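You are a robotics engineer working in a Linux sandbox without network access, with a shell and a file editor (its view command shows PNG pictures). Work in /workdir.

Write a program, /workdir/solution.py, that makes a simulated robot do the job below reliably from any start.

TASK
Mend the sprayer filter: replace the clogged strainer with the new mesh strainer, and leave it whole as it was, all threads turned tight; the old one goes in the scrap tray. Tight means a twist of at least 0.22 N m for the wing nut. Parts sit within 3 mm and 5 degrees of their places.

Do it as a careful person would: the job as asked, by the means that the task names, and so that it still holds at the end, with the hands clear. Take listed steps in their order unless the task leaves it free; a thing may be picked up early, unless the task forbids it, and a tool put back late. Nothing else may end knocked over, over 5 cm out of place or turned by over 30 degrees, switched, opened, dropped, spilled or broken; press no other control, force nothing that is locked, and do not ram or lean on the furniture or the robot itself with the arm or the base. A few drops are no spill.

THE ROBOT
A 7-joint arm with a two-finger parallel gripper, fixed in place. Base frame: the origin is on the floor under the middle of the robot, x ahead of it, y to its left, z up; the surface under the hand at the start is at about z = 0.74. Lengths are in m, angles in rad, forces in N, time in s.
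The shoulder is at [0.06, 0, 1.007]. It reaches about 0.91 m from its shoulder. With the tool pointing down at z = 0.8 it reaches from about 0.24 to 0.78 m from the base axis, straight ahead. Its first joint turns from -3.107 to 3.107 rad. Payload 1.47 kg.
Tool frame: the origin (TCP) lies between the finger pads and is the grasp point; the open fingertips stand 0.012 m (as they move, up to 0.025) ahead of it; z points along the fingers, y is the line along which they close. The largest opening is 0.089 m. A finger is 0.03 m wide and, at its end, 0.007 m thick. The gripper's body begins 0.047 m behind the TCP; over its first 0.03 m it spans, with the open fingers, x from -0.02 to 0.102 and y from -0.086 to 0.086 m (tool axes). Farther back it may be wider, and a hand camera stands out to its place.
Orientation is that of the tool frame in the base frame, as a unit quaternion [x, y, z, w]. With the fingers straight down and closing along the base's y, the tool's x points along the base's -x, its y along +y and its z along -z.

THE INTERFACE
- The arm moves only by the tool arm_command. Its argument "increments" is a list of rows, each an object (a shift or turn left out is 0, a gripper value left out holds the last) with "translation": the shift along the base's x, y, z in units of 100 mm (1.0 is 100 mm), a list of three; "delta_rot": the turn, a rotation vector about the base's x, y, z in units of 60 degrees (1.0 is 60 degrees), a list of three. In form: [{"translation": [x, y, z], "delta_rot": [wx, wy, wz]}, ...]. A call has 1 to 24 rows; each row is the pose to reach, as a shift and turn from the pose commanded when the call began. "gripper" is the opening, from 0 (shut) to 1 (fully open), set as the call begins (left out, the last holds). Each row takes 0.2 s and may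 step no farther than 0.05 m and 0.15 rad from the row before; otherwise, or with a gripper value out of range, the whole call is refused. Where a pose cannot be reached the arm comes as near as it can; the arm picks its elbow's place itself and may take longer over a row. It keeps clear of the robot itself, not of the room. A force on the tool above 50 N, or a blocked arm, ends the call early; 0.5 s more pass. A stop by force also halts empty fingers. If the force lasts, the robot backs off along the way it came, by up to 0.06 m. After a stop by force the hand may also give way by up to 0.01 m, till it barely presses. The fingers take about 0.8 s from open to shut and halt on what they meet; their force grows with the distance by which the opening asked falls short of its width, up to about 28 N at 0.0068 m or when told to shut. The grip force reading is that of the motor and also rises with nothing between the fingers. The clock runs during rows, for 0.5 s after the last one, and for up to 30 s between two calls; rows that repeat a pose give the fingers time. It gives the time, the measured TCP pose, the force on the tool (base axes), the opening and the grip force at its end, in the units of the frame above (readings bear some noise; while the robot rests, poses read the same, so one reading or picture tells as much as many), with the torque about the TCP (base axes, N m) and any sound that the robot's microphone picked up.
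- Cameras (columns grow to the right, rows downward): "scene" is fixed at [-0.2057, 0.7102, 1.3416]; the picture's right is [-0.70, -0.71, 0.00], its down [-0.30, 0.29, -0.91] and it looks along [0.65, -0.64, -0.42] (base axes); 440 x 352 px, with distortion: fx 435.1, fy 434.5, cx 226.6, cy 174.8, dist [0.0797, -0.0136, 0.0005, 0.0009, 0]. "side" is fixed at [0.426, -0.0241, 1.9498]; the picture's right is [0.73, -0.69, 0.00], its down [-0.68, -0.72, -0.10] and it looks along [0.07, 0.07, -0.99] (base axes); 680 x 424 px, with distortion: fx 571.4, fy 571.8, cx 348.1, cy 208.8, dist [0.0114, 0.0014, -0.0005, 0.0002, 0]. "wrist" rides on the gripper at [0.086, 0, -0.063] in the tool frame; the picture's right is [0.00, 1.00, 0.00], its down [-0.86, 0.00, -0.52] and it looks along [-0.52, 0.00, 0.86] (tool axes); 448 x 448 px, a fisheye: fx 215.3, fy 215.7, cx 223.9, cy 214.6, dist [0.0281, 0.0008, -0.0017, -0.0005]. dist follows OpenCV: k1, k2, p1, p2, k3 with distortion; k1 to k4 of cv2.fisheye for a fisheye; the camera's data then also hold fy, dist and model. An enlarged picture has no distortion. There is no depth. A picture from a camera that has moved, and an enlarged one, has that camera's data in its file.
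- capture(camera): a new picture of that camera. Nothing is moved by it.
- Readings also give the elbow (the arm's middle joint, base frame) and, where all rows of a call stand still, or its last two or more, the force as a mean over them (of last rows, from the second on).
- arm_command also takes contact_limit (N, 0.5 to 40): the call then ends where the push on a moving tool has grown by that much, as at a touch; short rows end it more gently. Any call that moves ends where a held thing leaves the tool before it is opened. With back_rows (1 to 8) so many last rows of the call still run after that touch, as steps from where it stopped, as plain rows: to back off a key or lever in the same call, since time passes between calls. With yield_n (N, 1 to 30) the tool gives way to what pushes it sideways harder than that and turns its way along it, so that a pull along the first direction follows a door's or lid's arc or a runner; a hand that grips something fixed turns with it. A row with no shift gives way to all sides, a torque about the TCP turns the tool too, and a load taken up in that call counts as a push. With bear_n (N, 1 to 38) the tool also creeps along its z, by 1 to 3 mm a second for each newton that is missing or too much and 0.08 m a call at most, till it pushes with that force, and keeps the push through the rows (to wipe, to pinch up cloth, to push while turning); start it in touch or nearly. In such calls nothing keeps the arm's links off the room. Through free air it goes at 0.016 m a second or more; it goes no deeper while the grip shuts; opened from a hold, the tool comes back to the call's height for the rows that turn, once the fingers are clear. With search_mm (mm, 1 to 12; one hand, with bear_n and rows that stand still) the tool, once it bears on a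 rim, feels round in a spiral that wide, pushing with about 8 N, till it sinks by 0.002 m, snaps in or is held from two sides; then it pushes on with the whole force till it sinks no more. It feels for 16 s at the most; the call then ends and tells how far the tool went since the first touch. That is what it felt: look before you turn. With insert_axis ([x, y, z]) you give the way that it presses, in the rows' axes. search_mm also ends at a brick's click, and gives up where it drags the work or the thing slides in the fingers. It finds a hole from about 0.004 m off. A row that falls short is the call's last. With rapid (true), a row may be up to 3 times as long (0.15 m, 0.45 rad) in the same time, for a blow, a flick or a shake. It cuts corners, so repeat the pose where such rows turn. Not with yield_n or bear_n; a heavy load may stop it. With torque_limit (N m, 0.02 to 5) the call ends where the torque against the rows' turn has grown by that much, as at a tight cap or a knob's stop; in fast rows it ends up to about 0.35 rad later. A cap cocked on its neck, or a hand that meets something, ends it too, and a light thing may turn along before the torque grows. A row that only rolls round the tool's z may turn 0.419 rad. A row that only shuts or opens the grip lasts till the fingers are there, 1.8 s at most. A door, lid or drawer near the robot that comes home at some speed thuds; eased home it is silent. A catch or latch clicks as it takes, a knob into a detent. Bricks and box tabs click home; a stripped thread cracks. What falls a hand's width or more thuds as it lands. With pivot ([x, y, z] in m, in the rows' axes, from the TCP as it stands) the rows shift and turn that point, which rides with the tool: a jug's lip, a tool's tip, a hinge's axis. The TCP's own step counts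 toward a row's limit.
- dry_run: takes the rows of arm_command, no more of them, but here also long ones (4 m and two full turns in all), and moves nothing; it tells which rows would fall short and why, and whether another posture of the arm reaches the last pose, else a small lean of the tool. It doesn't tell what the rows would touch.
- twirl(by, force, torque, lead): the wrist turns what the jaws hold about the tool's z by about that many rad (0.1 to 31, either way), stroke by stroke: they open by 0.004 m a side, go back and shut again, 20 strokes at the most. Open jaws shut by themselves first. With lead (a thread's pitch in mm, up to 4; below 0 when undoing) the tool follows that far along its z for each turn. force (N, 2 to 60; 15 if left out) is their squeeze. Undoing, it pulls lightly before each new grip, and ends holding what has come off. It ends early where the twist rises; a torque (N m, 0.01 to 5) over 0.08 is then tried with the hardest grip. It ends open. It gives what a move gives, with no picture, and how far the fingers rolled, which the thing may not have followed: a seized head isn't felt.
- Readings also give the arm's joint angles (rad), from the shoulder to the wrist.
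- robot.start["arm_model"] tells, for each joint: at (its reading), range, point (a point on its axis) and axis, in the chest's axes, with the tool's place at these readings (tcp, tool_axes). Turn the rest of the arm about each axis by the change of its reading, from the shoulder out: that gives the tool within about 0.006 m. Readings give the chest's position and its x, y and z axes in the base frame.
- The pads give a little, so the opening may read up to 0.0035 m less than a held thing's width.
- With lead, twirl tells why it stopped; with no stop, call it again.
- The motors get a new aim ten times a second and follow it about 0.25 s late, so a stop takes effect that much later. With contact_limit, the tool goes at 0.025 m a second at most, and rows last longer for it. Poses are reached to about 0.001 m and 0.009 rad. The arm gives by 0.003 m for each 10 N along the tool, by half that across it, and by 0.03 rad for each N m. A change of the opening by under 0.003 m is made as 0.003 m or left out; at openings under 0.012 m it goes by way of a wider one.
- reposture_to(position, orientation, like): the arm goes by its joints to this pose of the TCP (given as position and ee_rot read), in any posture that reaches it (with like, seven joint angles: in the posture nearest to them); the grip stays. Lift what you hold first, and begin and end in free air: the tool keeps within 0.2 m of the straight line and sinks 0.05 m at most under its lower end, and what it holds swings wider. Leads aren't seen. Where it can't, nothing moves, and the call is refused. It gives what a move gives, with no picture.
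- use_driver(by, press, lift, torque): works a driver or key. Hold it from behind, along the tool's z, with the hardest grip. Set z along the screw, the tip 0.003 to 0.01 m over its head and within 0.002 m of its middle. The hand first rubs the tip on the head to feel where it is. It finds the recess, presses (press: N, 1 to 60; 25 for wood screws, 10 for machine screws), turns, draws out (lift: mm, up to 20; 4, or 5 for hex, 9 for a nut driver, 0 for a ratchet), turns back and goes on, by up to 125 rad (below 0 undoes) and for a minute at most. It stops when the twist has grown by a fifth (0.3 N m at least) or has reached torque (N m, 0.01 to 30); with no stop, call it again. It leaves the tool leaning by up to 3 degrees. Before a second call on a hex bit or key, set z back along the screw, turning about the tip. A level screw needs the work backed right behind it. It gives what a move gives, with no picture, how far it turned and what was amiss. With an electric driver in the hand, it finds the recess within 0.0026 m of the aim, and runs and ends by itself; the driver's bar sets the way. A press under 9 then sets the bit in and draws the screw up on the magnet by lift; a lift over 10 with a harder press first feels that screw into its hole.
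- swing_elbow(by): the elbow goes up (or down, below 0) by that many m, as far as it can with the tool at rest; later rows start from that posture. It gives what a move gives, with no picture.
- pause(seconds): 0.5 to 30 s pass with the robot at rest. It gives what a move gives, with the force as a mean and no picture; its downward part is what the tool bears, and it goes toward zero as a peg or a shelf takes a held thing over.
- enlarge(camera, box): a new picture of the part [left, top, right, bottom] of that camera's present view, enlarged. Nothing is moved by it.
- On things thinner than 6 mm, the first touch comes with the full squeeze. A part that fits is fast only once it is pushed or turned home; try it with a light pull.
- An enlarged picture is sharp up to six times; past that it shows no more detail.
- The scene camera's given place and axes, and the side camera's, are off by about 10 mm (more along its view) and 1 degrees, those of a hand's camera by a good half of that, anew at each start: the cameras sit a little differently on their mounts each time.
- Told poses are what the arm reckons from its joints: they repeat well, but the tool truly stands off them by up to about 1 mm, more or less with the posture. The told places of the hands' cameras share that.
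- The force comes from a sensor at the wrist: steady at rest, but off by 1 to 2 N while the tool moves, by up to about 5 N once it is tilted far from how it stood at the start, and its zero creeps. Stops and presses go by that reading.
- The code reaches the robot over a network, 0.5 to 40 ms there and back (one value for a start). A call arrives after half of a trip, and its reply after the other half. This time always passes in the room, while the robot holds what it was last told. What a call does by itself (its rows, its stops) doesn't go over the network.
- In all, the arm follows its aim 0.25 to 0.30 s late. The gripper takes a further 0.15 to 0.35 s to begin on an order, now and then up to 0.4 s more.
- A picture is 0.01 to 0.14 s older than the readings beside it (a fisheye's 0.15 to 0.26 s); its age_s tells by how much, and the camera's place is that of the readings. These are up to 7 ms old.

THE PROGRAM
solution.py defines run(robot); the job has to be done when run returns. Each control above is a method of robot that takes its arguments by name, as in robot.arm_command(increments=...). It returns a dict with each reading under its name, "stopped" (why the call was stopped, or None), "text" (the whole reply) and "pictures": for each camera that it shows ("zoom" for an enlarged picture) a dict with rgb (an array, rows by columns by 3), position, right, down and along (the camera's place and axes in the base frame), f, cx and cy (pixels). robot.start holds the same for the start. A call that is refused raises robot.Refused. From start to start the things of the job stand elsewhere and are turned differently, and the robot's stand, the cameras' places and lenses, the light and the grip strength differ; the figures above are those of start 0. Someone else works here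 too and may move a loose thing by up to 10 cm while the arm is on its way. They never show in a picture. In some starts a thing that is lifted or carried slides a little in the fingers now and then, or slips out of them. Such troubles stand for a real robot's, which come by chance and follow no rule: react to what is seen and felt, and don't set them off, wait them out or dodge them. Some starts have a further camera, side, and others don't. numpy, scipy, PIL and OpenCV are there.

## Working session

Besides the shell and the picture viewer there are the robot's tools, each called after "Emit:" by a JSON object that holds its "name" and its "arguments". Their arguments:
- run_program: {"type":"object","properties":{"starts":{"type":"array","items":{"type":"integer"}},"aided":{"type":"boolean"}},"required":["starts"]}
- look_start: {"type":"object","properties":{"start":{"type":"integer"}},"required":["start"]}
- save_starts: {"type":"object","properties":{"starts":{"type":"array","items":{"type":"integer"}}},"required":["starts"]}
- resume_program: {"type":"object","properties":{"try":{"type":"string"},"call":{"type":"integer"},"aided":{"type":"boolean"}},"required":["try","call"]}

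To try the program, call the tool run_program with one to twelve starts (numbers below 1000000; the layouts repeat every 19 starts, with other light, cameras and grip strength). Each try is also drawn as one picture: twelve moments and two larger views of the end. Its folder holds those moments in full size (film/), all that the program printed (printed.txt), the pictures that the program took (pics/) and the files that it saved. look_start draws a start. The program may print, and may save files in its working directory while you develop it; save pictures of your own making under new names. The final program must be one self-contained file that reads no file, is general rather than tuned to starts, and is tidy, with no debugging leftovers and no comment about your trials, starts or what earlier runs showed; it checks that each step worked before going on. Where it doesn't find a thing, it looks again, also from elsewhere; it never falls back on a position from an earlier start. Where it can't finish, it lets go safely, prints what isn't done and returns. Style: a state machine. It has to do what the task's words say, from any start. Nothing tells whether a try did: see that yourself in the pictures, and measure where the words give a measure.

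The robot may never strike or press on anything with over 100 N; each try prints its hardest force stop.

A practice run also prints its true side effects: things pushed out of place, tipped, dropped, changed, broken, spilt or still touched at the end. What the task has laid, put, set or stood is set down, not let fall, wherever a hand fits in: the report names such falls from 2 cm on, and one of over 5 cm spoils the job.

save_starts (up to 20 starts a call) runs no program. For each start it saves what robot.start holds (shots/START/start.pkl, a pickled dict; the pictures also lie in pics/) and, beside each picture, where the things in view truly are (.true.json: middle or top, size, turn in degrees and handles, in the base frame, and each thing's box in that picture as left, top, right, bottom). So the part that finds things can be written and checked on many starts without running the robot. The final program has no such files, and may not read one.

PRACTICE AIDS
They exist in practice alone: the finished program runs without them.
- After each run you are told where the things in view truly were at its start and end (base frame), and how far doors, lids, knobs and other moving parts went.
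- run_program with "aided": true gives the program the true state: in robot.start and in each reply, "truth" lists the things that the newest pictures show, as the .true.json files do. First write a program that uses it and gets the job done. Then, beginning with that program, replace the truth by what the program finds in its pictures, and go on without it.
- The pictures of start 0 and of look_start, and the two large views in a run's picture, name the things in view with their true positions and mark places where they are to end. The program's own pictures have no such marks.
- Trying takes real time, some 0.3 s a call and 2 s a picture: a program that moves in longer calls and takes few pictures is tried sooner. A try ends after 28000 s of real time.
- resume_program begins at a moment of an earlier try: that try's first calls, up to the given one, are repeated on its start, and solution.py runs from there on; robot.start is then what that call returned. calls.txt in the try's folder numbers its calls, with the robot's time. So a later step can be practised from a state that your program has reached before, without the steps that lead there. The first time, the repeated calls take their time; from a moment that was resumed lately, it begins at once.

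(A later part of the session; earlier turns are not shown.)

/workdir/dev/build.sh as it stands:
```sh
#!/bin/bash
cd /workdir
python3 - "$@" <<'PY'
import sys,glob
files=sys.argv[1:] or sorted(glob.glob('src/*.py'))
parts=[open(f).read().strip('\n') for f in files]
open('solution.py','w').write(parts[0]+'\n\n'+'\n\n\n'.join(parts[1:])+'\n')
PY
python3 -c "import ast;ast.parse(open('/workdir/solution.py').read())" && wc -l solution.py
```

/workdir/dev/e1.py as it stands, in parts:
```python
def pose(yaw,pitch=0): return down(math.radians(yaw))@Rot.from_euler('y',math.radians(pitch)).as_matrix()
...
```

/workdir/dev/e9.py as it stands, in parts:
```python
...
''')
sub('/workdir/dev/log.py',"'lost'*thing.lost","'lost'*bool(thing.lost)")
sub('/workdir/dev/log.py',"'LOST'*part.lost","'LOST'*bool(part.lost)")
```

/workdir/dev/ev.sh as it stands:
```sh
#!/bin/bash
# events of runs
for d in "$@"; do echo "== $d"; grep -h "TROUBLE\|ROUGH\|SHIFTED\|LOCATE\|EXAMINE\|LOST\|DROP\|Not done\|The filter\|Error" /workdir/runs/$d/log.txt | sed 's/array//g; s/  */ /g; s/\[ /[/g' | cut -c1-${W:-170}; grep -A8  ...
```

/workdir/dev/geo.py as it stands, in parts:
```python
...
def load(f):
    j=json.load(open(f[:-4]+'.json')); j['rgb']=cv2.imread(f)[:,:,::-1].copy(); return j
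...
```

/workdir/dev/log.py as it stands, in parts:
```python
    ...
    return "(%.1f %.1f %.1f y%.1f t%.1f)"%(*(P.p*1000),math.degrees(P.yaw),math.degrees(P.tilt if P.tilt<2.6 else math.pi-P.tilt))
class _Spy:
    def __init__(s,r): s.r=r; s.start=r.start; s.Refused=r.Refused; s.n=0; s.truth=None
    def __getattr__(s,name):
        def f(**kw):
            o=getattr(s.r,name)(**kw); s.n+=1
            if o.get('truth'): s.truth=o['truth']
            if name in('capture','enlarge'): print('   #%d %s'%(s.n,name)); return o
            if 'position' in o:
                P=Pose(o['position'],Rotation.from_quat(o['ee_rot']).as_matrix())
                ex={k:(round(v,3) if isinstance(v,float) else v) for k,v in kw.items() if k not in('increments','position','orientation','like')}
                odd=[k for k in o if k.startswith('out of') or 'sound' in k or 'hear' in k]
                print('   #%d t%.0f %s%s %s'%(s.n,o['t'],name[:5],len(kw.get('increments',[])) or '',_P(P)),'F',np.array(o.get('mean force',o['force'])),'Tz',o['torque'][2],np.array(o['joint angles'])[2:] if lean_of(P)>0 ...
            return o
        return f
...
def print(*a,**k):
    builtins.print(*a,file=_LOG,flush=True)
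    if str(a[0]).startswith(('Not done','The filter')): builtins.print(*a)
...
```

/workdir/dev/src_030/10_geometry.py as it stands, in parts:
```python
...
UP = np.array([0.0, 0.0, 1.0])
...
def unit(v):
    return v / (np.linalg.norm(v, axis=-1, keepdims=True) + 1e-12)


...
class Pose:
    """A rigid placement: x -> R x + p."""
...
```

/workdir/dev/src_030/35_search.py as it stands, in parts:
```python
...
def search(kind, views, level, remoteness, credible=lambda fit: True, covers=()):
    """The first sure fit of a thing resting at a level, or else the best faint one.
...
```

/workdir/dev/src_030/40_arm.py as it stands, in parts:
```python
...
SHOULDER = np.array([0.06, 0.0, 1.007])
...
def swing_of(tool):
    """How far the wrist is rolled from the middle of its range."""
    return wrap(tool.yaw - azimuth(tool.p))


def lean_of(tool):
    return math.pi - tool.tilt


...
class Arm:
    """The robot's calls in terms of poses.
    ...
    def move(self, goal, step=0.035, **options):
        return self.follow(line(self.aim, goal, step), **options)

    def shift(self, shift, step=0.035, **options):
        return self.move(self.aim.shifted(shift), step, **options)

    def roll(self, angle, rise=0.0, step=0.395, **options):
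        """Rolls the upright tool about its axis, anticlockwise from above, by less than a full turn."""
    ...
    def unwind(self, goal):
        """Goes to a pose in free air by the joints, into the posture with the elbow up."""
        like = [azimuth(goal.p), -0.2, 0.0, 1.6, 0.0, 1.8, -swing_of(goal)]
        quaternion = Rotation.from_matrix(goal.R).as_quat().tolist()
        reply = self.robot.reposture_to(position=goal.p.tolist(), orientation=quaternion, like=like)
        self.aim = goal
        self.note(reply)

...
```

```bash
cd /workdir && cat > dev/x1.py <<'E'
def run(robot):
    np.set_printoptions(precision=3,suppress=True,linewidth=200)
    last={}
    note=Arm.note
    def spy(self,reply):
        last.update(reply); note(self,reply)
    Arm.note=spy
    arm=Arm(robot)
    def say(t): print(t,arm.pose.p,'swing %.2f'%swing_of(arm.pose),np.array(last['joint angles']),'elbow',np.array(last['elbow']),arm.stopped)
    say('start'); here=arm.pose
    arm.shift(0.3*UP); say('up')
    arm.unwind(arm.aim); say('unwound')
    arm.move(here); say('down')
    arm.shift(-0.03*UP,0.005,contact_limit=4); say('lower')
E
dev/build.sh src/{00,10,20,30,35,37,40}*.py dev/x1.py
```

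```text
956 solution.py
```

Emit:
{"name": "resume_program", "arguments": {"try": "030_start118", "call": 193}}

```text
start 118: the program crashed; ended at 317 s after 3 calls; force stops 0; side effects: sf nut1 is still touched; picture: runs/031_start118/film.png
truly, at the start (base frame, m): mesh strainer middle [0.443, -0.03, 0.754], turned 2.0 degrees; filter housing middle [0.47, 0.12, 0.84], turned -90.0 degrees; clamp bar middle [0.47, 0.12, 0.9], turned -90.0 degrees; wing nut middle [0.47, 0.168, 0.919], turned -90.0 degrees; wing nut middle [0.47, 0.072, 0.919], turned -90.0 degrees; scrap tray top [0.508, 0.409, 0.744], turned -73.0 degrees
truly, at the end (base frame, m): mesh strainer middle [0.443, -0.03, 0.754], turned 2.0 degrees; filter housing middle [0.47, 0.12, 0.84], turned -90.0 degrees; clamp bar middle [0.47, 0.12, 0.9], turned -90.0 degrees; wing nut middle [0.603, 0.181, 0.753], turned -165.0 degrees; wing nut middle [0.332, 0.144, 1.096], turned -122.0 degrees; scrap tray top [0.508, 0.409, 0.744], turned -73.0 degrees
start [0.331 0.144 0.812] swing 0.56 [ 2.107  2.016 -1.822  2.672  1.569  2.08  -1.553] elbow [-0.034  0.258  0.892] None
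up [0.332 0.143 1.113] swing 0.56 [ 1.838  1.297 -2.463  2.025  0.817  2.161 -1.6  ] elbow [0.02  0.27  1.126] None
Traceback (most recent call last):
  File "solution.py", line 954, in run
    arm.unwind(arm.aim); say('unwound')
    ~~~~~~~~~~^^^^^^^^^
  File "solution.py", line 919, in unwind
    reply = self.robot.reposture_to(position=goal.p.tolist(), orientation=quaternion, like=like)
Refused: it found no way there; nothing moved
```

```bash
cd /workdir && python3 - <<'E'
s=open('dev/x1.py').read()
s=s[:s.index("    arm.shift(0.3*UP)")]+'''    for by in (0.1,0.3,0.3):
        r=robot.swing_elbow(by=by); arm.note(r); say('swung %.1f t%.1f'%(by,r['t'])); print(r['text'][:300].replace('\\n',' | '))
    arm.shift(0.2*UP); say('up')
    for k in range(4):
        arm.roll(-2.0); say('rolled'); arm.roll(2.0)
    arm.move(here); say('down')
    arm.shift(-0.03*UP,0.005,contact_limit=4); say('lower')
'''
open('dev/x1.py','w').write(s)
E
dev/build.sh src/{00,10,20,30,35,37,40}*.py dev/x1.py
```

```text
959 solution.py
```

Emit:
{"name": "resume_program", "arguments": {"try": "030_start118", "call": 193}}

```text
start 118: the program ran to its end; ended at 336 s after 15 calls; force stops 0; side effects: sf nut1 is still touched; picture: runs/032_start118/film.png
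truly, at the start (base frame, m): mesh strainer middle [0.443, -0.03, 0.754], turned 2.0 degrees; filter housing middle [0.47, 0.12, 0.84], turned -90.0 degrees; clamp bar middle [0.47, 0.12, 0.9], turned -90.0 degrees; wing nut middle [0.47, 0.168, 0.919], turned -90.0 degrees; wing nut middle [0.47, 0.072, 0.919], turned -90.0 degrees; scrap tray top [0.508, 0.409, 0.744], turned -73.0 degrees
truly, at the end (base frame, m): mesh strainer middle [0.443, -0.03, 0.754], turned 2.0 degrees; filter housing middle [0.47, 0.12, 0.84], turned -90.0 degrees; clamp bar middle [0.47, 0.12, 0.9], turned -90.0 degrees; wing nut middle [0.603, 0.181, 0.753], turned -165.0 degrees; wing nut middle [0.331, 0.144, 0.787], turned -122.0 degrees; scrap tray top [0.508, 0.409, 0.744], turned -73.0 degrees; scrap tray middle [0.508, 0.409, 0.76], turned -73.0 degrees; peg block middle [0.46, -0.15, 0.758], turned -82.0 degrees
start [0.331 0.144 0.812] swing 0.56 [ 2.107  2.016 -1.822  2.672  1.569  2.08  -1.553] elbow [-0.034  0.258  0.892] None
swung 0.1 t315.1 [0.331 0.144 0.813] swing 0.56 [ 2.107  2.016 -1.824  2.672  1.567  2.08  -1.553] elbow [-0.034  0.258  0.893] out of reach, approached as far as the arm can
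t: 315.1 | position: [0.3309, 0.1439, 0.8126] | ee_rot: [0.866, 0.499, 0.001, -0.002] | force: [-0.5, -0.6, 0.0] | torque: [0.08, -0.08, -0.01] | grip_width: 0.0187 | grip_force: 28.2 | joint angles: [2.107, 2.016, -1.824, 2.672, 1.567, 2.08, -1.553] | elbow: [-0.0339, 0.2582, 0.893] | out of reach, approached as far
swung 0.3 t315.9 [0.331 0.144 0.813] swing 0.56 [ 2.107  2.016 -1.824  2.672  1.567  2.08  -1.553] elbow [-0.034  0.258  0.893] out of reach, approached as far as the arm can
t: 315.9 | position: [0.3309, 0.1439, 0.8126] | ee_rot: [0.866, 0.499, 0.001, -0.002] | force: [-0.5, -0.5, -0.1] | torque: [0.07, -0.08, -0.01] | grip_width: 0.0187 | grip_force: 28.4 | joint angles: [2.107, 2.016, -1.824, 2.672, 1.567, 2.08, -1.553] | elbow: [-0.0339, 0.2582, 0.893] | out of reach, approached as fa
swung 0.3 t316.8 [0.331 0.144 0.813] swing 0.56 [ 2.107  2.016 -1.824  2.672  1.567  2.08  -1.553] elbow [-0.034  0.258  0.893] out of reach, approached as far as the arm can
t: 316.8 | position: [0.3309, 0.1439, 0.8126] | ee_rot: [0.866, 0.499, 0.001, -0.002] | force: [-0.6, -0.4, 0.0] | torque: [0.06, -0.09, 0.0] | grip_width: 0.0187 | grip_force: 27.6 | joint angles: [2.107, 2.016, -1.824, 2.672, 1.567, 2.08, -1.553] | elbow: [-0.0339, 0.2582, 0.893] | out of reach, approached as far a
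up [0.331 0.144 1.013] swing 0.55 [ 1.918  1.513 -2.334  2.318  0.958  2.059 -1.623] elbow [-0.003  0.286  1.06 ] None
rolled [0.331 0.144 1.012] swing -1.44 [ 1.667  1.744 -2.443  2.278  1.051  2.325  0.213] elbow [0.065 0.297 0.996] None
rolled [0.331 0.144 1.012] swing -1.44 [ 1.644  1.765 -2.459  2.276  1.054  2.347  0.195] elbow [0.072 0.297 0.99 ] None
rolled [0.331 0.144 1.012] swing -1.44 [ 1.642  1.766 -2.461  2.278  1.058  2.347  0.197] elbow [0.072 0.297 0.99 ] None
rolled [0.331 0.145 1.012] swing -1.44 [ 1.642  1.768 -2.461  2.278  1.058  2.349  0.197] elbow [0.072 0.297 0.99 ] None
down [0.331 0.143 0.812] swing 0.56 [ 2.112  2.014 -1.819  2.674  1.567  2.072 -1.55 ] elbow [-0.036  0.258  0.893] None
lower [0.331 0.144 0.804] swing 0.55 [ 2.122  2.054 -1.791  2.681  1.611  2.094 -1.536] elbow [-0.035  0.252  0.881] out of reach, approached as far as the arm can
```

```bash
cd /workdir && python3 - <<'E'
s=open('dev/log.py').read()
s=s.replace("np.array(o['joint angles'])[2:] if lean_of(P)>0.3 else '',","'q',np.array(o['joint angles']),'E%.0f'%math.degrees(_swivel(o)),")
s=s.replace("class _Spy:",'''def _swivel(o):
    P=Pose(o['position'],Rotation.from_quat(o['ee_rot']).as_matrix())
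    w=unit(P.p-0.247*P.R[:,2]-SHOULDER); e=np.array(o['elbow'])-SHOULDER
    side=unit(np.cross(UP,w)); return math.atan2(e@side,e@np.cross(w,side))
class _Spy:''')
open('dev/log.py','w').write(s)
E
cat dev/show.sh; cat >> dev/x1.py <<'E'
def run(robot):
    np.set_printoptions(precision=3,suppress=True,linewidth=200)
    for j in robot.start['arm_model']['joints'] if 'joints' in robot.start['arm_model'] else [robot.start['arm_model']]: print(j)
E
python3 - <<'E'
import pickle,glob
s=pickle.load(open(sorted(glob.glob('/workdir/shots/*/start.pkl'))[0],'rb'))
print(s['arm_model'])
for f in sorted(glob.glob('/workdir/shots/*/start.pkl')):
    s=pickle.load(open(f,'rb')); print(f.split('/')[-2],s['joint angles'],s['elbow'],s['position'])
E
dev/build.sh src/*.py dev/log.py
```

```text
#!/bin/bash
# show.sh run from to
awk -v a=$2 -v b=$3 '{ if (match($0,/^   #[0-9]+/)) n=substr($0,5,RLENGTH-4)+0; if (n>=a && n<=b) print }' /workdir/runs/$1/log.txt | sed "s/^   //; s/arm_c/m/; s/stopped in row/STOP/; s/: the torque grew.*/ tq/; s/: the force on the tool changed.*/ touch/; s/'//g; s/  */ /g; s/contact_limit/cl/; s/torque_limit/tl/; s/gripper/g/" | grep -v "pause\|enlarge" | cut -c1-${4:-130}
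{'at': [1.56224, -0.54524, -0.81542, 1.61111, -0.41015, 1.89717, -2.45463], 'range': [[-3.05433, 3.05433], [-2.02458, 2.05949], [-3.05433, 3.05433], [-0.05236, 3.15905], [-3.05433, 3.05433], [-1.65806, 3.10669], [-3.05433, 3.05433]], 'point': [[0.06, 0.0, 0.0], [0.06, 0.0, 0.0], [0.0587, -0.152, 0.2505], [0.0972, -0.1215, 0.2692], [0.35, 0.0458, 0.4464], [0.35, 0.0458, 0.4464], [0.4088, 0.0939, 0.3494]], 'axis': [[0.0, 0.0, 1.0], [-1.0, 0.0085, 0.0], [-0.0044, -0.5187, 0.855], [-0.6803, 0.6282, 0.3776], [0.7325, 0.6004, 0.3209], [-0.6339, 0.7734, -0.0001], [0.0003, 0.0001, -1.0]], 'slides': [False, False, False, False, False, False, False], 'tcp': [0.4089, 0.094, 0.1996], 'tool_axes': [[-1.0, 0.0004, -0.0003], [0.0004, 1.0, 0.0001], [0.0003, 0.0001, -1.0]]}
0 [1.562, -0.545, -0.815, 1.611, -0.41, 1.897, -2.454] [0.097, -0.1221, 1.276] [0.4091, 0.0939, 1.2066]
1 [1.588, -0.019, 0.012, 1.491, -0.002, 1.672, -1.541] [0.059, 0.0468, 1.301] [0.0471, 0.4556, 1.1652]
10 [1.23, -0.681, -0.667, 1.993, -0.405, 1.703, -2.519] [0.04, -0.1541, 1.261] [0.3868, 0.0585, 1.1297]
11 [0.92, -0.115, 0.014, 1.567, 0.002, 1.693, -2.206] [0.0709, 0.0149, 1.3041] [0.3121, 0.3417, 1.175]
12 [0.969, -0.337, -0.283, 1.948, -0.093, 1.52, -2.436] [0.044, -0.0489, 1.2999] [0.3699, 0.2189, 1.1125]
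13 [1.55, -0.075, 0.005, 1.58, 0.002, 1.639, -1.585] [0.0599, 0.0302, 1.3029] [0.0662, 0.4425, 1.1566]
14 [1.204, -0.508, -0.501, 1.883, -0.239, 1.71, -2.414] [0.0469, -0.104, 1.2851] [0.3616, 0.1497, 1.1603]
15 [0.829, -0.14, 0.016, 1.614, 0.002, 1.667, -2.295] [0.067, 0.009, 1.3038] [0.3385, 0.3155, 1.1676]
16 [1.756, -0.145, 0.016, 1.471, 0.002, 1.815, -1.372] [0.057, 0.01, 1.305] [-0.0206, 0.3913, 1.2155]
17 [-1.763, -0.698, 0.757, 1.637, 0.508, 1.998, 2.236] [0.1259, 0.149, 1.2563] [0.3762, -0.111, 1.2132]
18 [-0.513, -0.311, 0.075, 1.904, 0.023, 1.55, 2.7] [0.027, 0.0231, 1.3021] [0.4076, -0.1548, 1.1252]
2 [-0.637, -0.426, 0.038, 1.777, 0.017, 1.787, 2.545] [0.0019, 0.0449, 1.296] [0.3286, -0.1757, 1.1991]
3 [0.925, 0.08, 0.038, 1.534, -0.003, 1.527, -2.178] [0.1041, 0.062, 1.2951] [0.3449, 0.4075, 1.1104]
4 [1.161, -0.546, -0.468, 1.73, -0.251, 1.899, -2.47] [0.0371, -0.1119, 1.2821] [0.3434, 0.1059, 1.2162]
5 [-0.702, -0.244, 0.094, 1.749, 0.023, 1.635, 2.534] [0.048, 0.017, 1.3041] [0.3875, -0.2183, 1.1569]
6 [1.723, -0.232, 0.016, 1.623, 0.003, 1.751, -1.403] [0.062, -0.016, 1.304] [-0.0055, 0.3769, 1.1953]
7 [-0.717, -0.216, 0.112, 1.747, 0.024, 1.611, 2.534] [0.0551, 0.0121, 1.3038] [0.3968, -0.2234, 1.148]
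8 [-0.648, -0.136, 0.019, 1.546, 0.005, 1.731, 2.517] [0.07, -0.0061, 1.3039] [0.3959, -0.2421, 1.1891]
9 [0.396, 0.084, 0.173, 1.36, -0.014, 1.7, -2.574] [0.1269, 0.038, 1.295] [0.4693, 0.2542, 1.1691]
2101 solution.py
```

Emit:
{"name": "run_program", "arguments": {"starts": [118,115,117]}}

```text
start 118: the program ran to its end; ended at 1104 s after 664 calls; force stops 0; side effects: none; picture: runs/033_start118/film.png
truly, at the start (base frame, m): mesh strainer middle [0.443, -0.03, 0.754], turned 2.0 degrees; filter housing middle [0.47, 0.12, 0.84], turned -90.0 degrees; clamp bar middle [0.47, 0.12, 0.9], turned -90.0 degrees; wing nut middle [0.47, 0.168, 0.919], turned -90.0 degrees; wing nut middle [0.47, 0.072, 0.919], turned -90.0 degrees; scrap tray top [0.508, 0.409, 0.744], turned -73.0 degrees
truly, at the end (base frame, m): 
The filter is mended.

start 115: the program ran to its end; ended at 921 s after 575 calls; force stops 0; side effects: none; picture: runs/033_start115/film.png
truly, at the start (base frame, m): mesh strainer middle [0.547, 0.327, 0.778], turned 123.0 degrees; filter housing middle [0.46, 0.488, 0.84], turned -45.0 degrees; clamp bar middle [0.46, 0.488, 0.9], turned -45.0 degrees; wing nut middle [0.426, 0.522, 0.919], turned -45.0 degrees; wing nut middle [0.493, 0.454, 0.919], turned -45.0 degrees; scrap tray top [0.208, 0.623, 0.744], turned -80.0 degrees
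truly, at the end (base frame, m): mesh strainer middle [0.459, 0.488, 0.832], turned 78.0 degrees; filter housing middle [0.459, 0.489, 0.84], turned -45.0 degrees; clamp bar middle [0.459, 0.488, 0.9], turned -45.0 degrees; wing nut middle [0.426, 0.522, 0.919], turned -47.0 degrees; wing nut middle [0.493, 0.454, 0.919], turned -58.0 degrees; clogged strainer middle [0.21, 0.621, 0.782], turned -85.0 degrees; scrap tray top [0.208, 0.623, 0.744], turned -80.0 degrees; scrap tray middle [0.208, 0.623, 0.76], turned -80.0 degrees
The filter is mended.

start 117: the program ran to its end; ended at 1042 s after 644 calls; force stops 0; side effects: none; picture: runs/033_start117/film.png
truly, at the start (base frame, m): mesh strainer middle [0.531, -0.033, 0.778], turned 118.0 degrees; filter housing middle [0.52, 0.12, 0.84], turned -90.0 degrees; clamp bar middle [0.52, 0.12, 0.9], turned -90.0 degrees; wing nut middle [0.52, 0.168, 0.919], turned -90.0 degrees; wing nut middle [0.52, 0.072, 0.919], turned -90.0 degrees; scrap tray top [0.554, 0.404, 0.744], turned -50.0 degrees; scrap tray middle [0.554, 0.404, 0.76], turned -50.0 degrees
truly, at the end (base frame, m): mesh strainer middle [0.52, 0.12, 0.832], turned 29.0 degrees; filter housing middle [0.52, 0.12, 0.84], turned -90.0 degrees; clamp bar middle [0.52, 0.119, 0.9], turned -90.0 degrees; wing nut middle [0.52, 0.168, 0.919], turned -97.0 degrees; wing nut middle [0.52, 0.072, 0.919], turned -95.0 degrees; clogged strainer middle [0.555, 0.404, 0.782], turned -157.0 degrees; scrap tray top [0.554, 0.404, 0.744], turned -50.0 degrees; scrap tray middle [0.554, 0.404, 0.76], turned -50.0 degrees
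The filter is mended.
```

```bash
cd /workdir; cat > dev/el.py <<'E'
import sys,re
for d in sys.argv[1:]:
    out=[]; cur=None
    for x in open(f'/workdir/runs/{d}/log.txt'):
        if x.startswith('STATE'): cur=[x.split()[1][:4]+x.split()[-1],[]]; out.append(cur)
        m=re.search(r' E(-?\d+) ',x)
        if m and cur: cur[1].append(int(m.group(1)))
    print(d,' '.join('%s:%d..%d'%(n,min(v),max(v)) for n,v in out if v))
E
python3 dev/el.py 033_start{118,115,117}; W=150 dev/ev.sh 033_start{118,115,117}; dev/show.sh 033_start118 1 60 140 | grep -v "capture\|FILTER" | sed 's/F \[[^]]*\] Tz [^ ]* //' | head -50
```

```text
033_start118 SURV#0:-23..47 CALI#19:14..67 UNSC#39:11..62 PARK#107:45..48 UNSC#115:21..69 PARK#190:91..116 SEEK#196:85..119 PARK#205:99..117 SEEK#209:90..117 SEEK#218:90..90 SEEK#220:89..90 SEEK#222:85..88 SEEK#224:80..88 SEEK#226:30..31 PARK#235:17..22 PICK#243:6..10 PARK#251:-43..-18 PICK#259:-60..-58 PARK#267:-58..-55 PICK#275:-64..-63 PARK#283:-68..-66 PICK#291:-63..-61 SCRA#299:23..28 PICK#310:-24..-5 PARK#321:25..35 PICK#330:41..52 PARK#341:6..9 PICK#349:8..10 FIT#360:-7..0 PICK#375:-13..-4 FIT#385:-5..-2 PICK#413:15..16 FIT#422:-5..-1 PICK#436:0..1 FIT#446:-3..-2 PICK#459:-2..1 FIT#469:-4..-4 RUN_#476:-4..-1 PICK#523:2..2 FIT#533:0..0 RUN_#540:0..1 TIGH#586:-2..1 INSP#660:-5..-5
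033_start115 SURV#0:-6..18 CALI#19:-6..21 UNSC#39:-7..16 PARK#109:-2..-1 UNSC#117:-11..9 PARK#190:-6..-3 PICK#198:-12..-12 PARK#206:1..3 PICK#215:-14..-10 PARK#224:-5..-1 PICK#232:-13..-13 PARK#240:-9..-4 PICK#248:-13..-13 SCRA#256:-13..-10 PICK#267:1..2 FIT#278:4..4 PICK#292:1..1 FIT#301:3..4 PICK#321:-4..-1 FIT#331:-9..-8 PICK#345:2..5 FIT#356:-9..-6 PICK#370:-5..-2 FIT#380:-9..-9 RUN_#387:-11..9 PICK#435:-2..-1 FIT#446:-5..-5 RUN_#453:-8..13 TIGH#499:-6..19 INSP#571:-2..-2
033_start117 SURV#0:-14..32 CALI#19:-6..40 UNSC#39:-49..-7 PARK#115:-46..-43 UNSC#123:-15..6 PARK#196:0..0 PICK#204:0..0 PARK#212:0..5 PICK#220:-1..0 PARK#228:1..2 PICK#236:-1..0 PARK#244:-5..-4 RECO#249:-5..-5 SEEK#250:-9..8 PICK#268:-1..0 SCRA#276:-9..-8 PICK#287:0..1 FIT#298:-1..0 PICK#312:-11..-10 FIT#322:0..0 PICK#342:-4..-2 FIT#351:0..1 PICK#365:0..0 FIT#375:0..0 RECO#376:0..0 SEEK#377:-9..19 PICK#395:0..0 FIT#405:0..0 PICK#418:5..6 SEEK#422:-4..15 PICK#441:7..8 FIT#451:0..0 RUN_#458:0..0 PICK#504:-3..1 FIT#515:0..0 RUN_#522:-1..0 TIGH#568:-1..0 INSP#640:-6..-6
== 033_start118
 TROUBLE PARK Surprise wing nut #196
 TROUBLE PARK Surprise wing nut #209
 TROUBLE SEEK Surprise wing nut #218
 TROUBLE SEEK Surprise wing nut #220
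 TROUBLE SEEK Surprise wing nut #222
 TROUBLE SEEK Surprise wing nut #224
 TROUBLE SEEK Surprise wing nut #226
The filter is mended.
== 033_start115
The filter is mended.
== 033_start117
 TROUBLE PARK Slipped stopper #249
 LOCATE stopper lost (649.0 213.8 740.2 y0.0 t0.0) mid [649. 213.8 752.7] q 0.84 sup 0.84 TRUE [] 1s
 EXAMINE stopper (648.9 214.0 740.6 y-0.0 t0.2) mid [648.9 214.1 753.1] q 0.79 sup 0.79 TRUE [] 1s
 TROUBLE FIT Slipped clamp bar #376
 LOCATE clamp bar lost (367.9 126.1 740.1 y71.5 t0.0) mid [367.9 126.1 746.1] q 0.84 sup 0.84 TRUE [] 1s
 EXAMINE clamp bar (367.9 125.9 741.1 y71.4 t0.4) mid [367.9 125.9 747.1] q 0.92 sup 0.92 TRUE [] 1s
 SIGHT wing nut loose (652.5 143.9 740.4 y29.9 t0.0) d(tool) [-0.4 -0.1 -0. ] q 0.01 0.01 LOST
 TROUBLE PICK Surprise wing nut #422
 LOCATE wing nut lost (695.1 209.3 740.3 y31.9 t0.0) mid [695.1 209.3 753. ] q 0.86 sup 0.86 TRUE [] 1s
 EXAMINE wing nut (695.5 209.8 740.7 y31.7 t0.4) mid [695.6 209.9 753.4] q 0.83 sup 0.83 TRUE [] 1s
 LOCATE clogged strainer None TRUE [] 3s
The filter is mended.
#1 t3 repos (192.2 377.7 1200.0 y70.6 t0.2) q [ 1.2 -0.2 -0. 1.5 0. 1.8 0. ] E-0 w88.9 
#2 t6 m13 (405.9 100.8 1199.6 y171.1 t0.4) q [ 1.2 -0.4 -0.7 1.7 -0.3 1.8 -2.4] E-23 w88.9 
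#5 t10 m9 (344.9 348.6 1200.1 y176.9 t0.3) q [ 1.4 0. -0.5 1.4 0. 1.8 -2.2] E0 w88.9 
#8 t14 m11 (490.6 389.1 1120.1 y93.4 t0.1) q [ 1.1 0.5 -0.7 1. 0.3 1.7 -1.1] E22 w88.9 
#11 t18 m10 (539.8 140.2 1200.3 y16.1 t0.0) q [ 1. 0.4 -1.1 1.1 0.3 1.9 -0.2] E24 w88.9 
#14 t21 m10 (632.6 -95.1 1119.9 y-61.2 t0.1) q [ 0.4 0.7 -1.2 1. 0.6 1.8 0.6] E42 w88.9 
#17 t25 m11 (487.8 -139.6 1200.3 y-143.9 t0.2) q [ 0.9 0.6 -1.9 1.3 0.6 1.9 1.8] E47 w88.9 
STATE CALIBRATE #19
#20 t29 m9 (469.4 119.8 1070.1 y-130.3 t0.3) q [ 1.7 1. -2.1 1.9 0.9 1.8 1.8] E67 w88.9 
#21 t30 m2 (469.4 79.9 1035.5 y-130.3 t0.2) q [ 1.6 1. -2.1 2. 0.9 1.7 1.7] E65 w88.9 
#24 t36 m21 (469.7 79.5 1035.5 y34.0 t0.0) q [ 2.1 0.5 -2.1 2. 0.4 1.4 -0.7] E26 w88.9 
#25 t36 m1 (469.6 80.2 1035.5 y41.8 t0.1) q [ 2.2 0.4 -2.2 2.1 0.4 1.3 -0.8] E24 w88.9 
#28 t40 m11 (469.5 160.1 1035.5 y127.9 t0.3) q [ 2.5 0.2 -2.2 2. 0.2 1.3 -2. ] E14 w88.9 
#31 t46 m21 (469.9 159.8 1035.1 y-36.4 t0.1) q [ 1.9 0.7 -1.9 1.9 0.6 1.5 0.5] E44 w88.9 
#32 t47 m1 (469.6 159.2 1035.2 y-44.2 t0.1) q [ 1.9 0.7 -1.9 1.9 0.7 1.5 0.6] E46 w88.9 
#35 t50 m6 (470.0 119.2 1010.6 y-90.2 t0.2) q [ 1.8 0.9 -2. 2. 0.8 1.6 1.2] E56 w88.9 
#36 t52 m1 (470.0 119.4 1010.6 y-90.2 t0.2) q [ 1.8 0.9 -2. 2. 0.8 1.6 1.2] E56 w0.0 {g: 0.0} 
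#37 t56 m15 (470.4 120.0 938.4 y-90.2 t0.0) q [ 1.8 0.9 -1.8 2.2 0.9 1.4 1.2] E57 w0.0 {cl: 4} 
#38 t57 m9 (469.6 119.8 930.2 y-90.2 t0.1) q [ 1.8 0.9 -1.8 2.2 0.9 1.4 1.2] E57 w0.0 {cl: 3} STOP 6 touch
 TOUCH -0.3
#39 t58 m2 (469.4 119.1 970.1 y-90.1 t0.2) q [ 1.8 0.9 -1.9 2.1 0.8 1.5 1.2] E56 w0.0 
STATE MAP #39
STATE UNSCREW wing nut #39
#40 t62 m6 (470.0 167.5 976.8 y-89.8 t0.2) q [ 1.8 0.9 -1.9 2. 0.9 1.5 1.3] E58 w50.4 {g: 0.563} 
 SIGHT wing nut seated (470.1 167.3 906.7 y-89.8 t0.1) d(tool) [-0.1 -0.2 -0.1] q 0.73 0.72 
#43 t64 m1 (470.0 167.4 976.8 y-89.8 t0.2) q [ 1.8 0.9 -1.9 2. 0.9 1.5 1.3] E58 w50.4 
#44 t67 m11 (469.9 167.7 933.8 y-89.8 t0.1) q [ 1.8 1. -1.8 2.1 0.9 1.4 1.3] E58 w50.4 {cl: 5} 
#45 t69 m1 (469.9 167.6 934.0 y-89.8 t0.2) q [ 1.8 1. -1.8 2.1 0.9 1.4 1.3] E58 w18.7 {g: 0.0} 
#46 t71 m9 (470.1 168.0 934.6 y112.6 t0.3) q [ 2.2 0.2 -1.9 2.2 0.2 1. -1.7] E11 w18.7 
#47 t73 m1 (470.0 168.0 934.5 y112.5 t0.3) q [ 2.2 0.2 -1.9 2.2 0.2 1. -1.7] E12 w49.9 {g: 0.563} 
#48 t77 m21 (470.6 167.2 977.4 y-28.1 t0.1) q [ 1.9 0.8 -1.8 2.1 0.8 1.4 0.3] E49 w49.9 {g: 0.563} 
#49 t79 m7 (470.3 167.4 978.2 y-67.3 t0.1) q [ 1.8 0.9 -1.9 2. 0.9 1.5 0.9] E58 w49.9 {g: 0.563} 
 SIGHT wing nut seated (470.4 166.9 907.6 y112.1 t0.5) d(tool) [ 0.4 -0.2 -0.1] q 0.72 0.73 
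#52 t81 m1 (470.2 167.4 978.2 y-67.7 t0.1) q [ 1.8 0.9 -1.9 2. 0.9 1.5 0.9] E58 w49.9 
#53 t84 m11 (470.2 167.7 934.7 y-67.7 t0.1) q [ 1.8 1. -1.8 2.1 0.9 1.4 0.9] E58 w49.9 {cl: 5} 
#54 t86 m1 (470.2 167.7 934.7 y-67.7 t0.1) q [ 1.8 1. -1.8 2.1 0.9 1.4 0.9] E58 w18.7 {g: 0.0} 
#55 t88 m8 (470.0 167.9 935.4 y112.4 t0.2) q [ 2.1 0.2 -1.8 2.2 0.3 1. -1.8] E15 w18.7 
#56 t90 m1 (470.0 167.9 935.4 y112.4 t0.2) q [ 2.1 0.2 -1.8 2.2 0.3 1. -1.8] E15 w49.9 {g: 0.563} 
#57 t92 m8 (470.1 167.8 936.2 y-67.6 t0.2) q [ 1.8 1. -1.8 2.1 0.9 1.4 0.9] E60 w49.9 
#58 t93 m1 (470.0 167.5 935.7 y-67.6 t0.0) q [ 1.8 1. -1.8 2.1 0.9 1.4 0.9] E59 w18.7 {g: 0.0} 
#59 t95 m8 (469.9 167.7 936.2 y112.6 t0.1) q [ 2.1 0.2 -1.8 2.2 0.3 1. -1.8] E15 w18.7 
#60 t97 m1 (469.9 167.7 936.1 y112.6 t0.0) q [ 2.1 0.2 -1.8 2.2 0.3 1. -1.8] E15 w49.9 {g: 0.563} 
```

```bash
cd /workdir && ls && ls dev runs | tail -80 && wc -l src/*.py && diff -r src dev/src_030 && echo same
```

```text
dev
pics
runs
shots
solution.py
src
start0
023_start3
023_start5
023_start6
023_start7
023_start8
023_start9
024_start11
024_start3
024_start4
024_start6
024_start9
025_start12
025_start13
025_start14
025_start4
026_start100
026_start101
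026_start102
026_start103
026_start104
026_start105
026_start106
026_start15
026_start16
026_start17
026_start18
026_start23
027_start0
027_start1
027_start10
027_start12
027_start13
027_start14
027_start17
027_start18
027_start2
027_start5
027_start7
027_start8
028_start0
028_start1
028_start10
028_start12
028_start13
028_start14
028_start17
028_start18
028_start2
028_start5
028_start7
028_start8
029_start107
029_start108
029_start109
029_start110
029_start111
029_start112
029_start113
029_start114
029_start12
029_start13
029_start14
029_start5
030_start115
030_start116
030_start117
030_start118
030_start119
030_start120
030_start121
030_start122
030_start123
030_start124
030_start125
030_start126
031_start118
032_start118
033_start115
033_start117
033_start118
   18 src/00_head.py
  205 src/10_geometry.py
   67 src/20_shapes.py
  224 src/30_view.py
  195 src/35_search.py
   35 src/37_kinds.py
  186 src/40_arm.py
  103 src/50_bench.py
  365 src/55_scene.py
  589 src/60_job.py
 1987 total
same
```

```bash
cd /workdir && cat src/00_head.py src/10_geometry.py src/40_arm.py
```

```text
"""Mends the sprayer filter: takes it apart, scraps the clogged strainer, fits the new one, closes it.

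The parts are known by their shapes and colours. Their places are found by fitting these shapes to the
hand camera's pictures, before every grip and again while they are held. The job itself is the state
machine in class Job.
"""
import collections
import copy
import enum
import functools
import math

import cv2
import numpy as np
from scipy import ndimage
from scipy.spatial import ConvexHull
from scipy.spatial.transform import Rotation

# ---------------------------------------------------------------- geometry

UP = np.array([0.0, 0.0, 1.0])
MM = 0.001


def unit(v):
    return v / (np.linalg.norm(v, axis=-1, keepdims=True) + 1e-12)


def wrap(angle, period=2 * math.pi):
    return (angle + period / 2) % period - period / 2


def turn(vector):
    return Rotation.from_rotvec(vector).as_matrix()


def about_x(angle):
    return turn([angle, 0, 0])


def about_y(angle):
    return turn([0, angle, 0])


def about_z(angle):
    return turn([0, 0, angle])


class Pose:
    """A rigid placement: x -> R x + p."""

    def __init__(self, p=(0, 0, 0), R=None):
        self.p = np.array(p, float)
        self.R = np.eye(3) if R is None else np.array(R, float)

    def __matmul__(self, other):
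        return Pose(self.R @ other.p + self.p, self.R @ other.R)

    def __call__(self, points):
        return np.asarray(points) @ self.R.T + self.p

    def inverse(self):
        return Pose(-self.R.T @ self.p, self.R.T)

    def shifted(self, shift):
        return Pose(self.p + shift, self.R)

    def nudged(self, step):
        """Shifted by step[:3] and turned about its own origin by step[3:], in the outer axes."""
        return Pose(self.p + step[:3], turn(step[3:]) @ self.R)

    @property
    def yaw(self):
        return math.atan2(self.R[1, 0], self.R[0, 0])

    @property
    def tilt(self):
        return angle_between(self.R[:, 2], UP)


def apart(one, other, distance, angle):
    """Whether two poses differ by more than a distance or an angle."""
    return np.linalg.norm(one.p - other.p) > distance or Rotation.from_matrix(one.R @ other.R.T).magnitude() > angle


def far_from(point, others, distance=0.015):
    return all(np.linalg.norm(point - other) > distance for other in others)


def angle_between(one, other):
    return math.acos(np.clip(unit(one) @ unit(other), -1, 1))


def righting(axis, tilt):
    """The least turn that brings an axis to a tilt from the vertical."""
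    return turn(unit(np.cross(axis, UP)) * (angle_between(axis, UP) - tilt))


class Solid:
    """A convex solid: its corners, face planes and edges with the normals on their two sides."""

    def __init__(self, corners, colour=None):
        self.corners = np.array(corners, float)
        self.colour = colour
        hull = ConvexHull(self.corners)
        self.planes = np.unique(hull.equations.round(7), axis=0)
        self.triangles, self.normals = self.corners[hull.simplices], hull.equations[:, :3]
        self.edges = []
        for face, (simplex, neighbours) in enumerate(zip(hull.simplices, hull.neighbors)):
            for k, other in enumerate(neighbours):
                one, two = hull.equations[face, :3], hull.equations[other, :3]
                if other > face and one @ two < 0.99999:
                    ends = self.corners[np.delete(simplex, k)]
                    self.edges.append((ends[0], ends[1], one, two, one @ two < 0.6))

    def scatter(self, density):
        """Points strewn over the faces, so many to the square metre, and their normals."""
        first, second, third = self.triangles.transpose(1, 0, 2)
        areas = np.linalg.norm(np.cross(second - first, third - first), axis=1) / 2
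        chance = np.random.default_rng(0)
        faces = chance.choice(len(areas), math.ceil(areas.sum() * density), p=areas / areas.sum())
        shares = chance.dirichlet([1, 1, 1], len(faces))
        return (self.triangles[faces] * shares[..., None]).sum(axis=1), self.normals[faces]

    def hides(self, points, eye):
        """Which points have this solid between them and the eye."""
        height = points @ self.planes[:, :3].T + self.planes[:, 3] + 0.25 * MM
        rate = (eye - points) @ self.planes[:, :3].T
        with np.errstate(divide="ignore", invalid="ignore"):
            crossing = -height / rate
        enter = np.where(rate < 0, crossing, 0).max(axis=1)
        leave = np.where(rate >= 0, crossing, 1).min(axis=1)
        return enter < leave

    def distance(self, points):
        """A lower bound of the points' distance from the solid; below zero inside it."""
        return (points @ self.planes[:, :3].T + self.planes[:, 3]).max(axis=1)


def circle(radius, z, x=0.0, y=0.0, count=32):
    angles = np.arange(count) * 2 * math.pi / count
    return MM * np.column_stack([x + radius * np.cos(angles), y + radius * np.sin(angles), np.full(count, z)])


def lathe(profile, colour=None, x=0.0, y=0.0):
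    """A turned solid from (radius, z) pairs in mm."""
    return Solid(np.vstack([circle(radius, z, x, y) for radius, z in profile]), colour)


def block(xs, ys, zs, colour=None):
    """A box from its limits in mm."""
    return Solid([(x * MM, y * MM, z * MM) for x in xs for y in ys for z in zs], colour)


class Shape:
    """Solids with rims (radius, z, x, y, facing) drawn on them, and points along all their edges."""

    def __init__(self, solids, rims=(), spacing=1.5):
        self.solids, self.rims = list(solids), list(rims)
        self.corners = np.vstack([solid.corners for solid in self.solids])
        edges = [edge for solid in self.solids for edge in solid.edges]
        for radius, z, x, y, facing in rims:
            ring = circle(radius, z, x, y)
            edges += [(a, b, facing * UP, facing * UP, True) for a, b in zip(ring, np.roll(ring, 1, axis=0))]
        samples = []
        for a, b, one, two, sharp in edges:
            count = max(1, round(np.linalg.norm(b - a) / (spacing * MM)))
            along = unit(b - a)
            samples += [(*(a + (b - a) * (k + 0.5) / count), *along, *one, *two, sharp) for k in range(count)]
        table = np.array(samples, float)
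        self.points, self.tangents = table[:, 0:3], table[:, 3:6]
        self.sides = table[:, 6:9], table[:, 9:12]
        self.sharp = table[:, 12] > 0

    def hides(self, points, eye):
        hidden = np.zeros(len(points), bool)
        for solid in self.solids:
            hidden |= solid.hides(points, eye)
        return hidden

    def distance(self, points):
        return np.min([solid.distance(points) for solid in self.solids], axis=0)

    def sinks_into(self, pose, other, place):
        """How deep its edges at a pose reach into another shape at a place."""
        return -other.distance((place.inverse() @ pose)(self.points)).min()

    def hidden(self, points, pose, eye, covers):
        """Which of its own points are behind the shape itself or one of the covers (shape, pose)."""
        hidden = self.hides(points, pose.inverse()(eye))
        for shape, place in covers:
            back = place.inverse()
            hidden |= shape.hides(back(pose(points)), back(eye))
        return hidden

    def outline(self, pose, eye, covers=()):
        """The edge points (own frame) and tangents that show from the eye."""
        one, two = (((pose.inverse()(eye) - self.points) * side).sum(axis=1) > 0 for side in self.sides)
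        chosen = np.flatnonzero((one ^ two) | (self.sharp & one))
        chosen = chosen[~self.hidden(self.points[chosen], pose, eye, covers)]
        return self.points[chosen], self.tangents[chosen]

    def paint(self):
        """Points on the coloured faces but not in their holes, with their normals and colours."""
        solids = [solid for solid in self.solids if solid.colour]
        density = 900 / np.ptp(self.corners, axis=0).max() ** 2 / len(solids) ** 0.5
        strewn = [solid.scatter(density) for solid in solids]
        points, normals = (np.vstack(column) for column in zip(*strewn))
        colours = np.concatenate([[solid.colour] * len(spots) for solid, (spots, _) in zip(solids, strewn)])
        keep = np.ones(len(points), bool)
        for radius, z, x, y, _ in self.rims:
            offset = points / MM - [x, y, z]
            keep &= (np.hypot(offset[:, 0], offset[:, 1]) > radius) | (np.abs(offset[:, 2]) > 0.5)
        return points[keep], normals[keep], colours[keep]

    def skin(self, pose, eye, covers=()):
        """The painted points (own frame) that face the eye, and their colours."""
        points, normals, colours = self.paint
        chosen = np.flatnonzero((unit(pose.inverse()(eye) - points) * normals).sum(axis=1) > 0.4)
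        chosen = chosen[::len(chosen) // 150 + 1]
        chosen = chosen[~self.hidden(points[chosen], pose, eye, covers)]
        return points[chosen], colours[chosen]
# ---------------------------------------------------------------- the arm

SHOULDER = np.array([0.06, 0.0, 1.007])
FULL_OPENING = 0.0888
FINGERS_DOWN = np.diag([1.0, -1.0, -1.0])
UPPER_ARM, FOREARM = 0.298, 0.351
WRIST_RANGE = 2.8


def azimuth(point):
    return math.atan2(point[1] - SHOULDER[1], point[0] - SHOULDER[0])


def radius_of(points):
    return np.linalg.norm((np.asarray(points) - SHOULDER)[..., :2], axis=-1)


def at_polar(radius, angle, z):
    return np.array([SHOULDER[0] + radius * math.cos(angle), SHOULDER[1] + radius * math.sin(angle), z])


def tool_pose(position, heading, pitch=0.0, roll=0.0):
    """Fingers down, the camera's side toward heading; a positive pitch raises the camera's side."""
    return Pose(position, about_z(heading) @ FINGERS_DOWN @ about_y(pitch) @ about_x(roll))


def swing_of(tool):
    """How far the wrist is rolled from the middle of its range."""
    return wrap(tool.yaw - azimuth(tool.p))


def lean_of(tool):
    return math.pi - tool.tilt


def in_reach(tool, spare=0.012):
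    """Whether the arm gets to a tool pose with its elbow up, and its wrist neither flipped nor wound up."""
    axis = tool.R[:, 2]
    forearm = flange = tool.p - 0.247 * axis - SHOULDER
    for _ in range(3):
        offset = unit(forearm - (forearm @ axis) * axis)
        wrist = flange - 0.076 * offset
        span = np.linalg.norm(wrist)
        if not 0.16 < span < UPPER_ARM + FOREARM - spare:
            return False
        bend = math.acos((span ** 2 + FOREARM ** 2 - UPPER_ARM ** 2) / (2 * span * FOREARM))
        forearm = turn(unit(np.cross(UP, wrist)) * (bend + 0.22)) @ wrist / span
    bent_down = np.cross(forearm, axis) @ unit(np.cross(UP, wrist))
    return bent_down > 0.05 and radius_of(tool.p) > 0.22 and angle_between(offset, tool.R[:, 0]) <= WRIST_RANGE


def arc(start, goal):
    """Tool poses from start to goal, round the shoulder and within the wrist's range. Long turns are made upright."""
    def coordinates(tool):
        _, pitch, roll = Rotation.from_matrix(tool.R @ FINGERS_DOWN).as_euler("ZYX")
        return np.array([radius_of(tool.p), azimuth(tool.p), tool.p[2], swing_of(tool), -pitch, roll])

    def leg(first, last):
        change = last - first
        length = math.hypot(change[0], change[1] * max(first[0], last[0]), change[2])
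        count = math.ceil(max(length / 0.035, (abs(change[1] + change[3]) + np.abs(change[4:]).sum()) / 0.14, 1))
        return [tool_pose(at_polar(*c[:3]), c[1] + c[3], c[4], c[5]) for c in np.linspace(first, last, count + 1)[1:]]

    ends = [coordinates(start), coordinates(goal)]
    far = abs(ends[1][3] - ends[0][3]) > 0.3
    upright = [np.array([min(end[0], 0.65), *end[1:4], 0, 0]) for end in ends if far and np.abs(end[4:]).sum() > 0.25]
    stations = [ends[0], *upright, ends[1]]
    return [tool for first, last in zip(stations, stations[1:]) for tool in leg(first, last)]


def line(start, goal, step=0.035):
    """Tool poses along the straight way from start to goal."""
    change = np.concatenate([goal.p - start.p, Rotation.from_matrix(goal.R @ start.R.T).as_rotvec()])
    count = math.ceil(max(np.linalg.norm(change[:3]) / step, np.linalg.norm(change[3:]) / 0.145, 1))
    return [start.nudged(change * k / count) for k in range(1, count + 1)]


def rows_for(start, poses):
    return [{"translation": ((pose.p - start.p) / 0.1).tolist(),
             "delta_rot": (Rotation.from_matrix(pose.R @ start.R.T).as_rotvec() / (math.pi / 3)).tolist()}
            for pose in poses]


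class Slipped(Exception):
    """The held part has left the fingers."""


class Arm:
    """The robot's calls in terms of poses.

    aim is the commanded tool pose, pose the measured one, and load the width of what is being carried.
    """

    def __init__(self, robot):
        self.robot = robot
        self.calibration = Calibration()
        self.load = None
        self.note(robot.start)
        self.aim = self.pose
        self.lens = robot.start["pictures"].get("wrist") or robot.capture(camera="wrist")["pictures"]["wrist"]
        axes = Rotation.from_matrix(np.column_stack([self.lens[key] for key in ("right", "down", "along")]))
        self.eye = self.pose.inverse() @ Pose(self.lens["position"], axes.as_matrix())

    def note(self, reply):
        self.pose = Pose(reply["position"], Rotation.from_quat(reply["ee_rot"]).as_matrix())
        self.force = np.array(reply.get("mean force", reply["force"]), float)
        self.torque = np.array(reply["torque"], float)
        self.width = reply["grip_width"]
        self.flipped = reply["joint angles"][5] < 0
        self.stopped = reply.get("stopped") or next((key for key in reply if key.startswith("out of reach")), None)
        self.resting = False
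        if self.stopped:
            self.aim = self.pose
        if self.load and (self.width < self.load - 5 * MM or "left" in (self.stopped or "")):
            self.load = None
            raise Slipped

    def follow(self, poses, **options):
        """Goes through the poses; tells whether it got to the last without a stop."""
        for first in range(0, len(poses), 21):
            batch = poses[first:first + 21]
            rows = rows_for(self.aim, batch)
            self.aim = batch[-1]
            self.note(self.robot.arm_command(increments=rows, **options))
            if self.stopped:
                return False
        return True

    def move(self, goal, step=0.035, **options):
        return self.follow(line(self.aim, goal, step), **options)

    def shift(self, shift, step=0.035, **options):
        return self.move(self.aim.shifted(shift), step, **options)

    def roll(self, angle, rise=0.0, step=0.395, **options):
        """Rolls the upright tool about its axis, anticlockwise from above, by less than a full turn."""
        count = math.ceil(abs(angle) / step)
        rows = [{"translation": [0, 0, rise * k / count / 0.1], "delta_rot": [0, 0, angle * k / count / (math.pi / 3)]}
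                for k in range(1, count + 1)]
        self.aim = self.aim.nudged(np.array([0, 0, rise, 0, 0, angle]))
        self.note(self.robot.arm_command(increments=rows, **options))
        return not self.stopped

    def settle(self, goal):
        """Goes to a goal in free air, and takes out any drift between the aim and the measured pose."""
        if apart(self.aim, goal, 0.2 * MM, 0.003):
            self.move(goal)
        if not self.stopped and apart(self.pose, goal, 1.3 * MM, 0.013):
            self.aim = self.pose
            self.move(goal)

    def grip(self, opening):
        self.load = None
        self.follow([self.aim], gripper=float(np.clip(opening / FULL_OPENING, 0, 1)))

    def rest(self):
        if not self.resting:
            self.note(self.robot.pause(seconds=0.5))
            self.resting = True

    def unwind(self, goal):
        """Goes to a pose in free air by the joints, into the posture with the elbow up."""
        like = [azimuth(goal.p), -0.2, 0.0, 1.6, 0.0, 1.8, -swing_of(goal)]
        quaternion = Rotation.from_matrix(goal.R).as_quat().tolist()
        reply = self.robot.reposture_to(position=goal.p.tolist(), orientation=quaternion, like=like)
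        self.aim = goal
        self.note(reply)

    def view(self, picture):
        fingers = finger_shape(round(self.width, 3)), self.pose
        return View(picture, self.pose @ self.eye, self.calibration, [fingers])

    def photo(self):
        self.rest()
        return self.view(self.robot.capture(camera="wrist")["pictures"]["wrist"])

    def close_up(self, points, margin=1.25):
        """An enlarged picture of the given points."""
        self.rest()
        wide = self.view(self.lens)
        pixels = wide.project(points)
        low, high = pixels.min(axis=0), pixels.max(axis=0)
        half = np.clip((high - low).max() / 2 * margin, 38, 125)
        centre = np.clip((low + high) / 2, half + 20, wide.size - half - 20)
        box = [int(v) for v in (*(centre - half), *(centre + half))]
        return self.view(self.robot.enlarge(camera="wrist", box=box)["pictures"]["zoom"])
```

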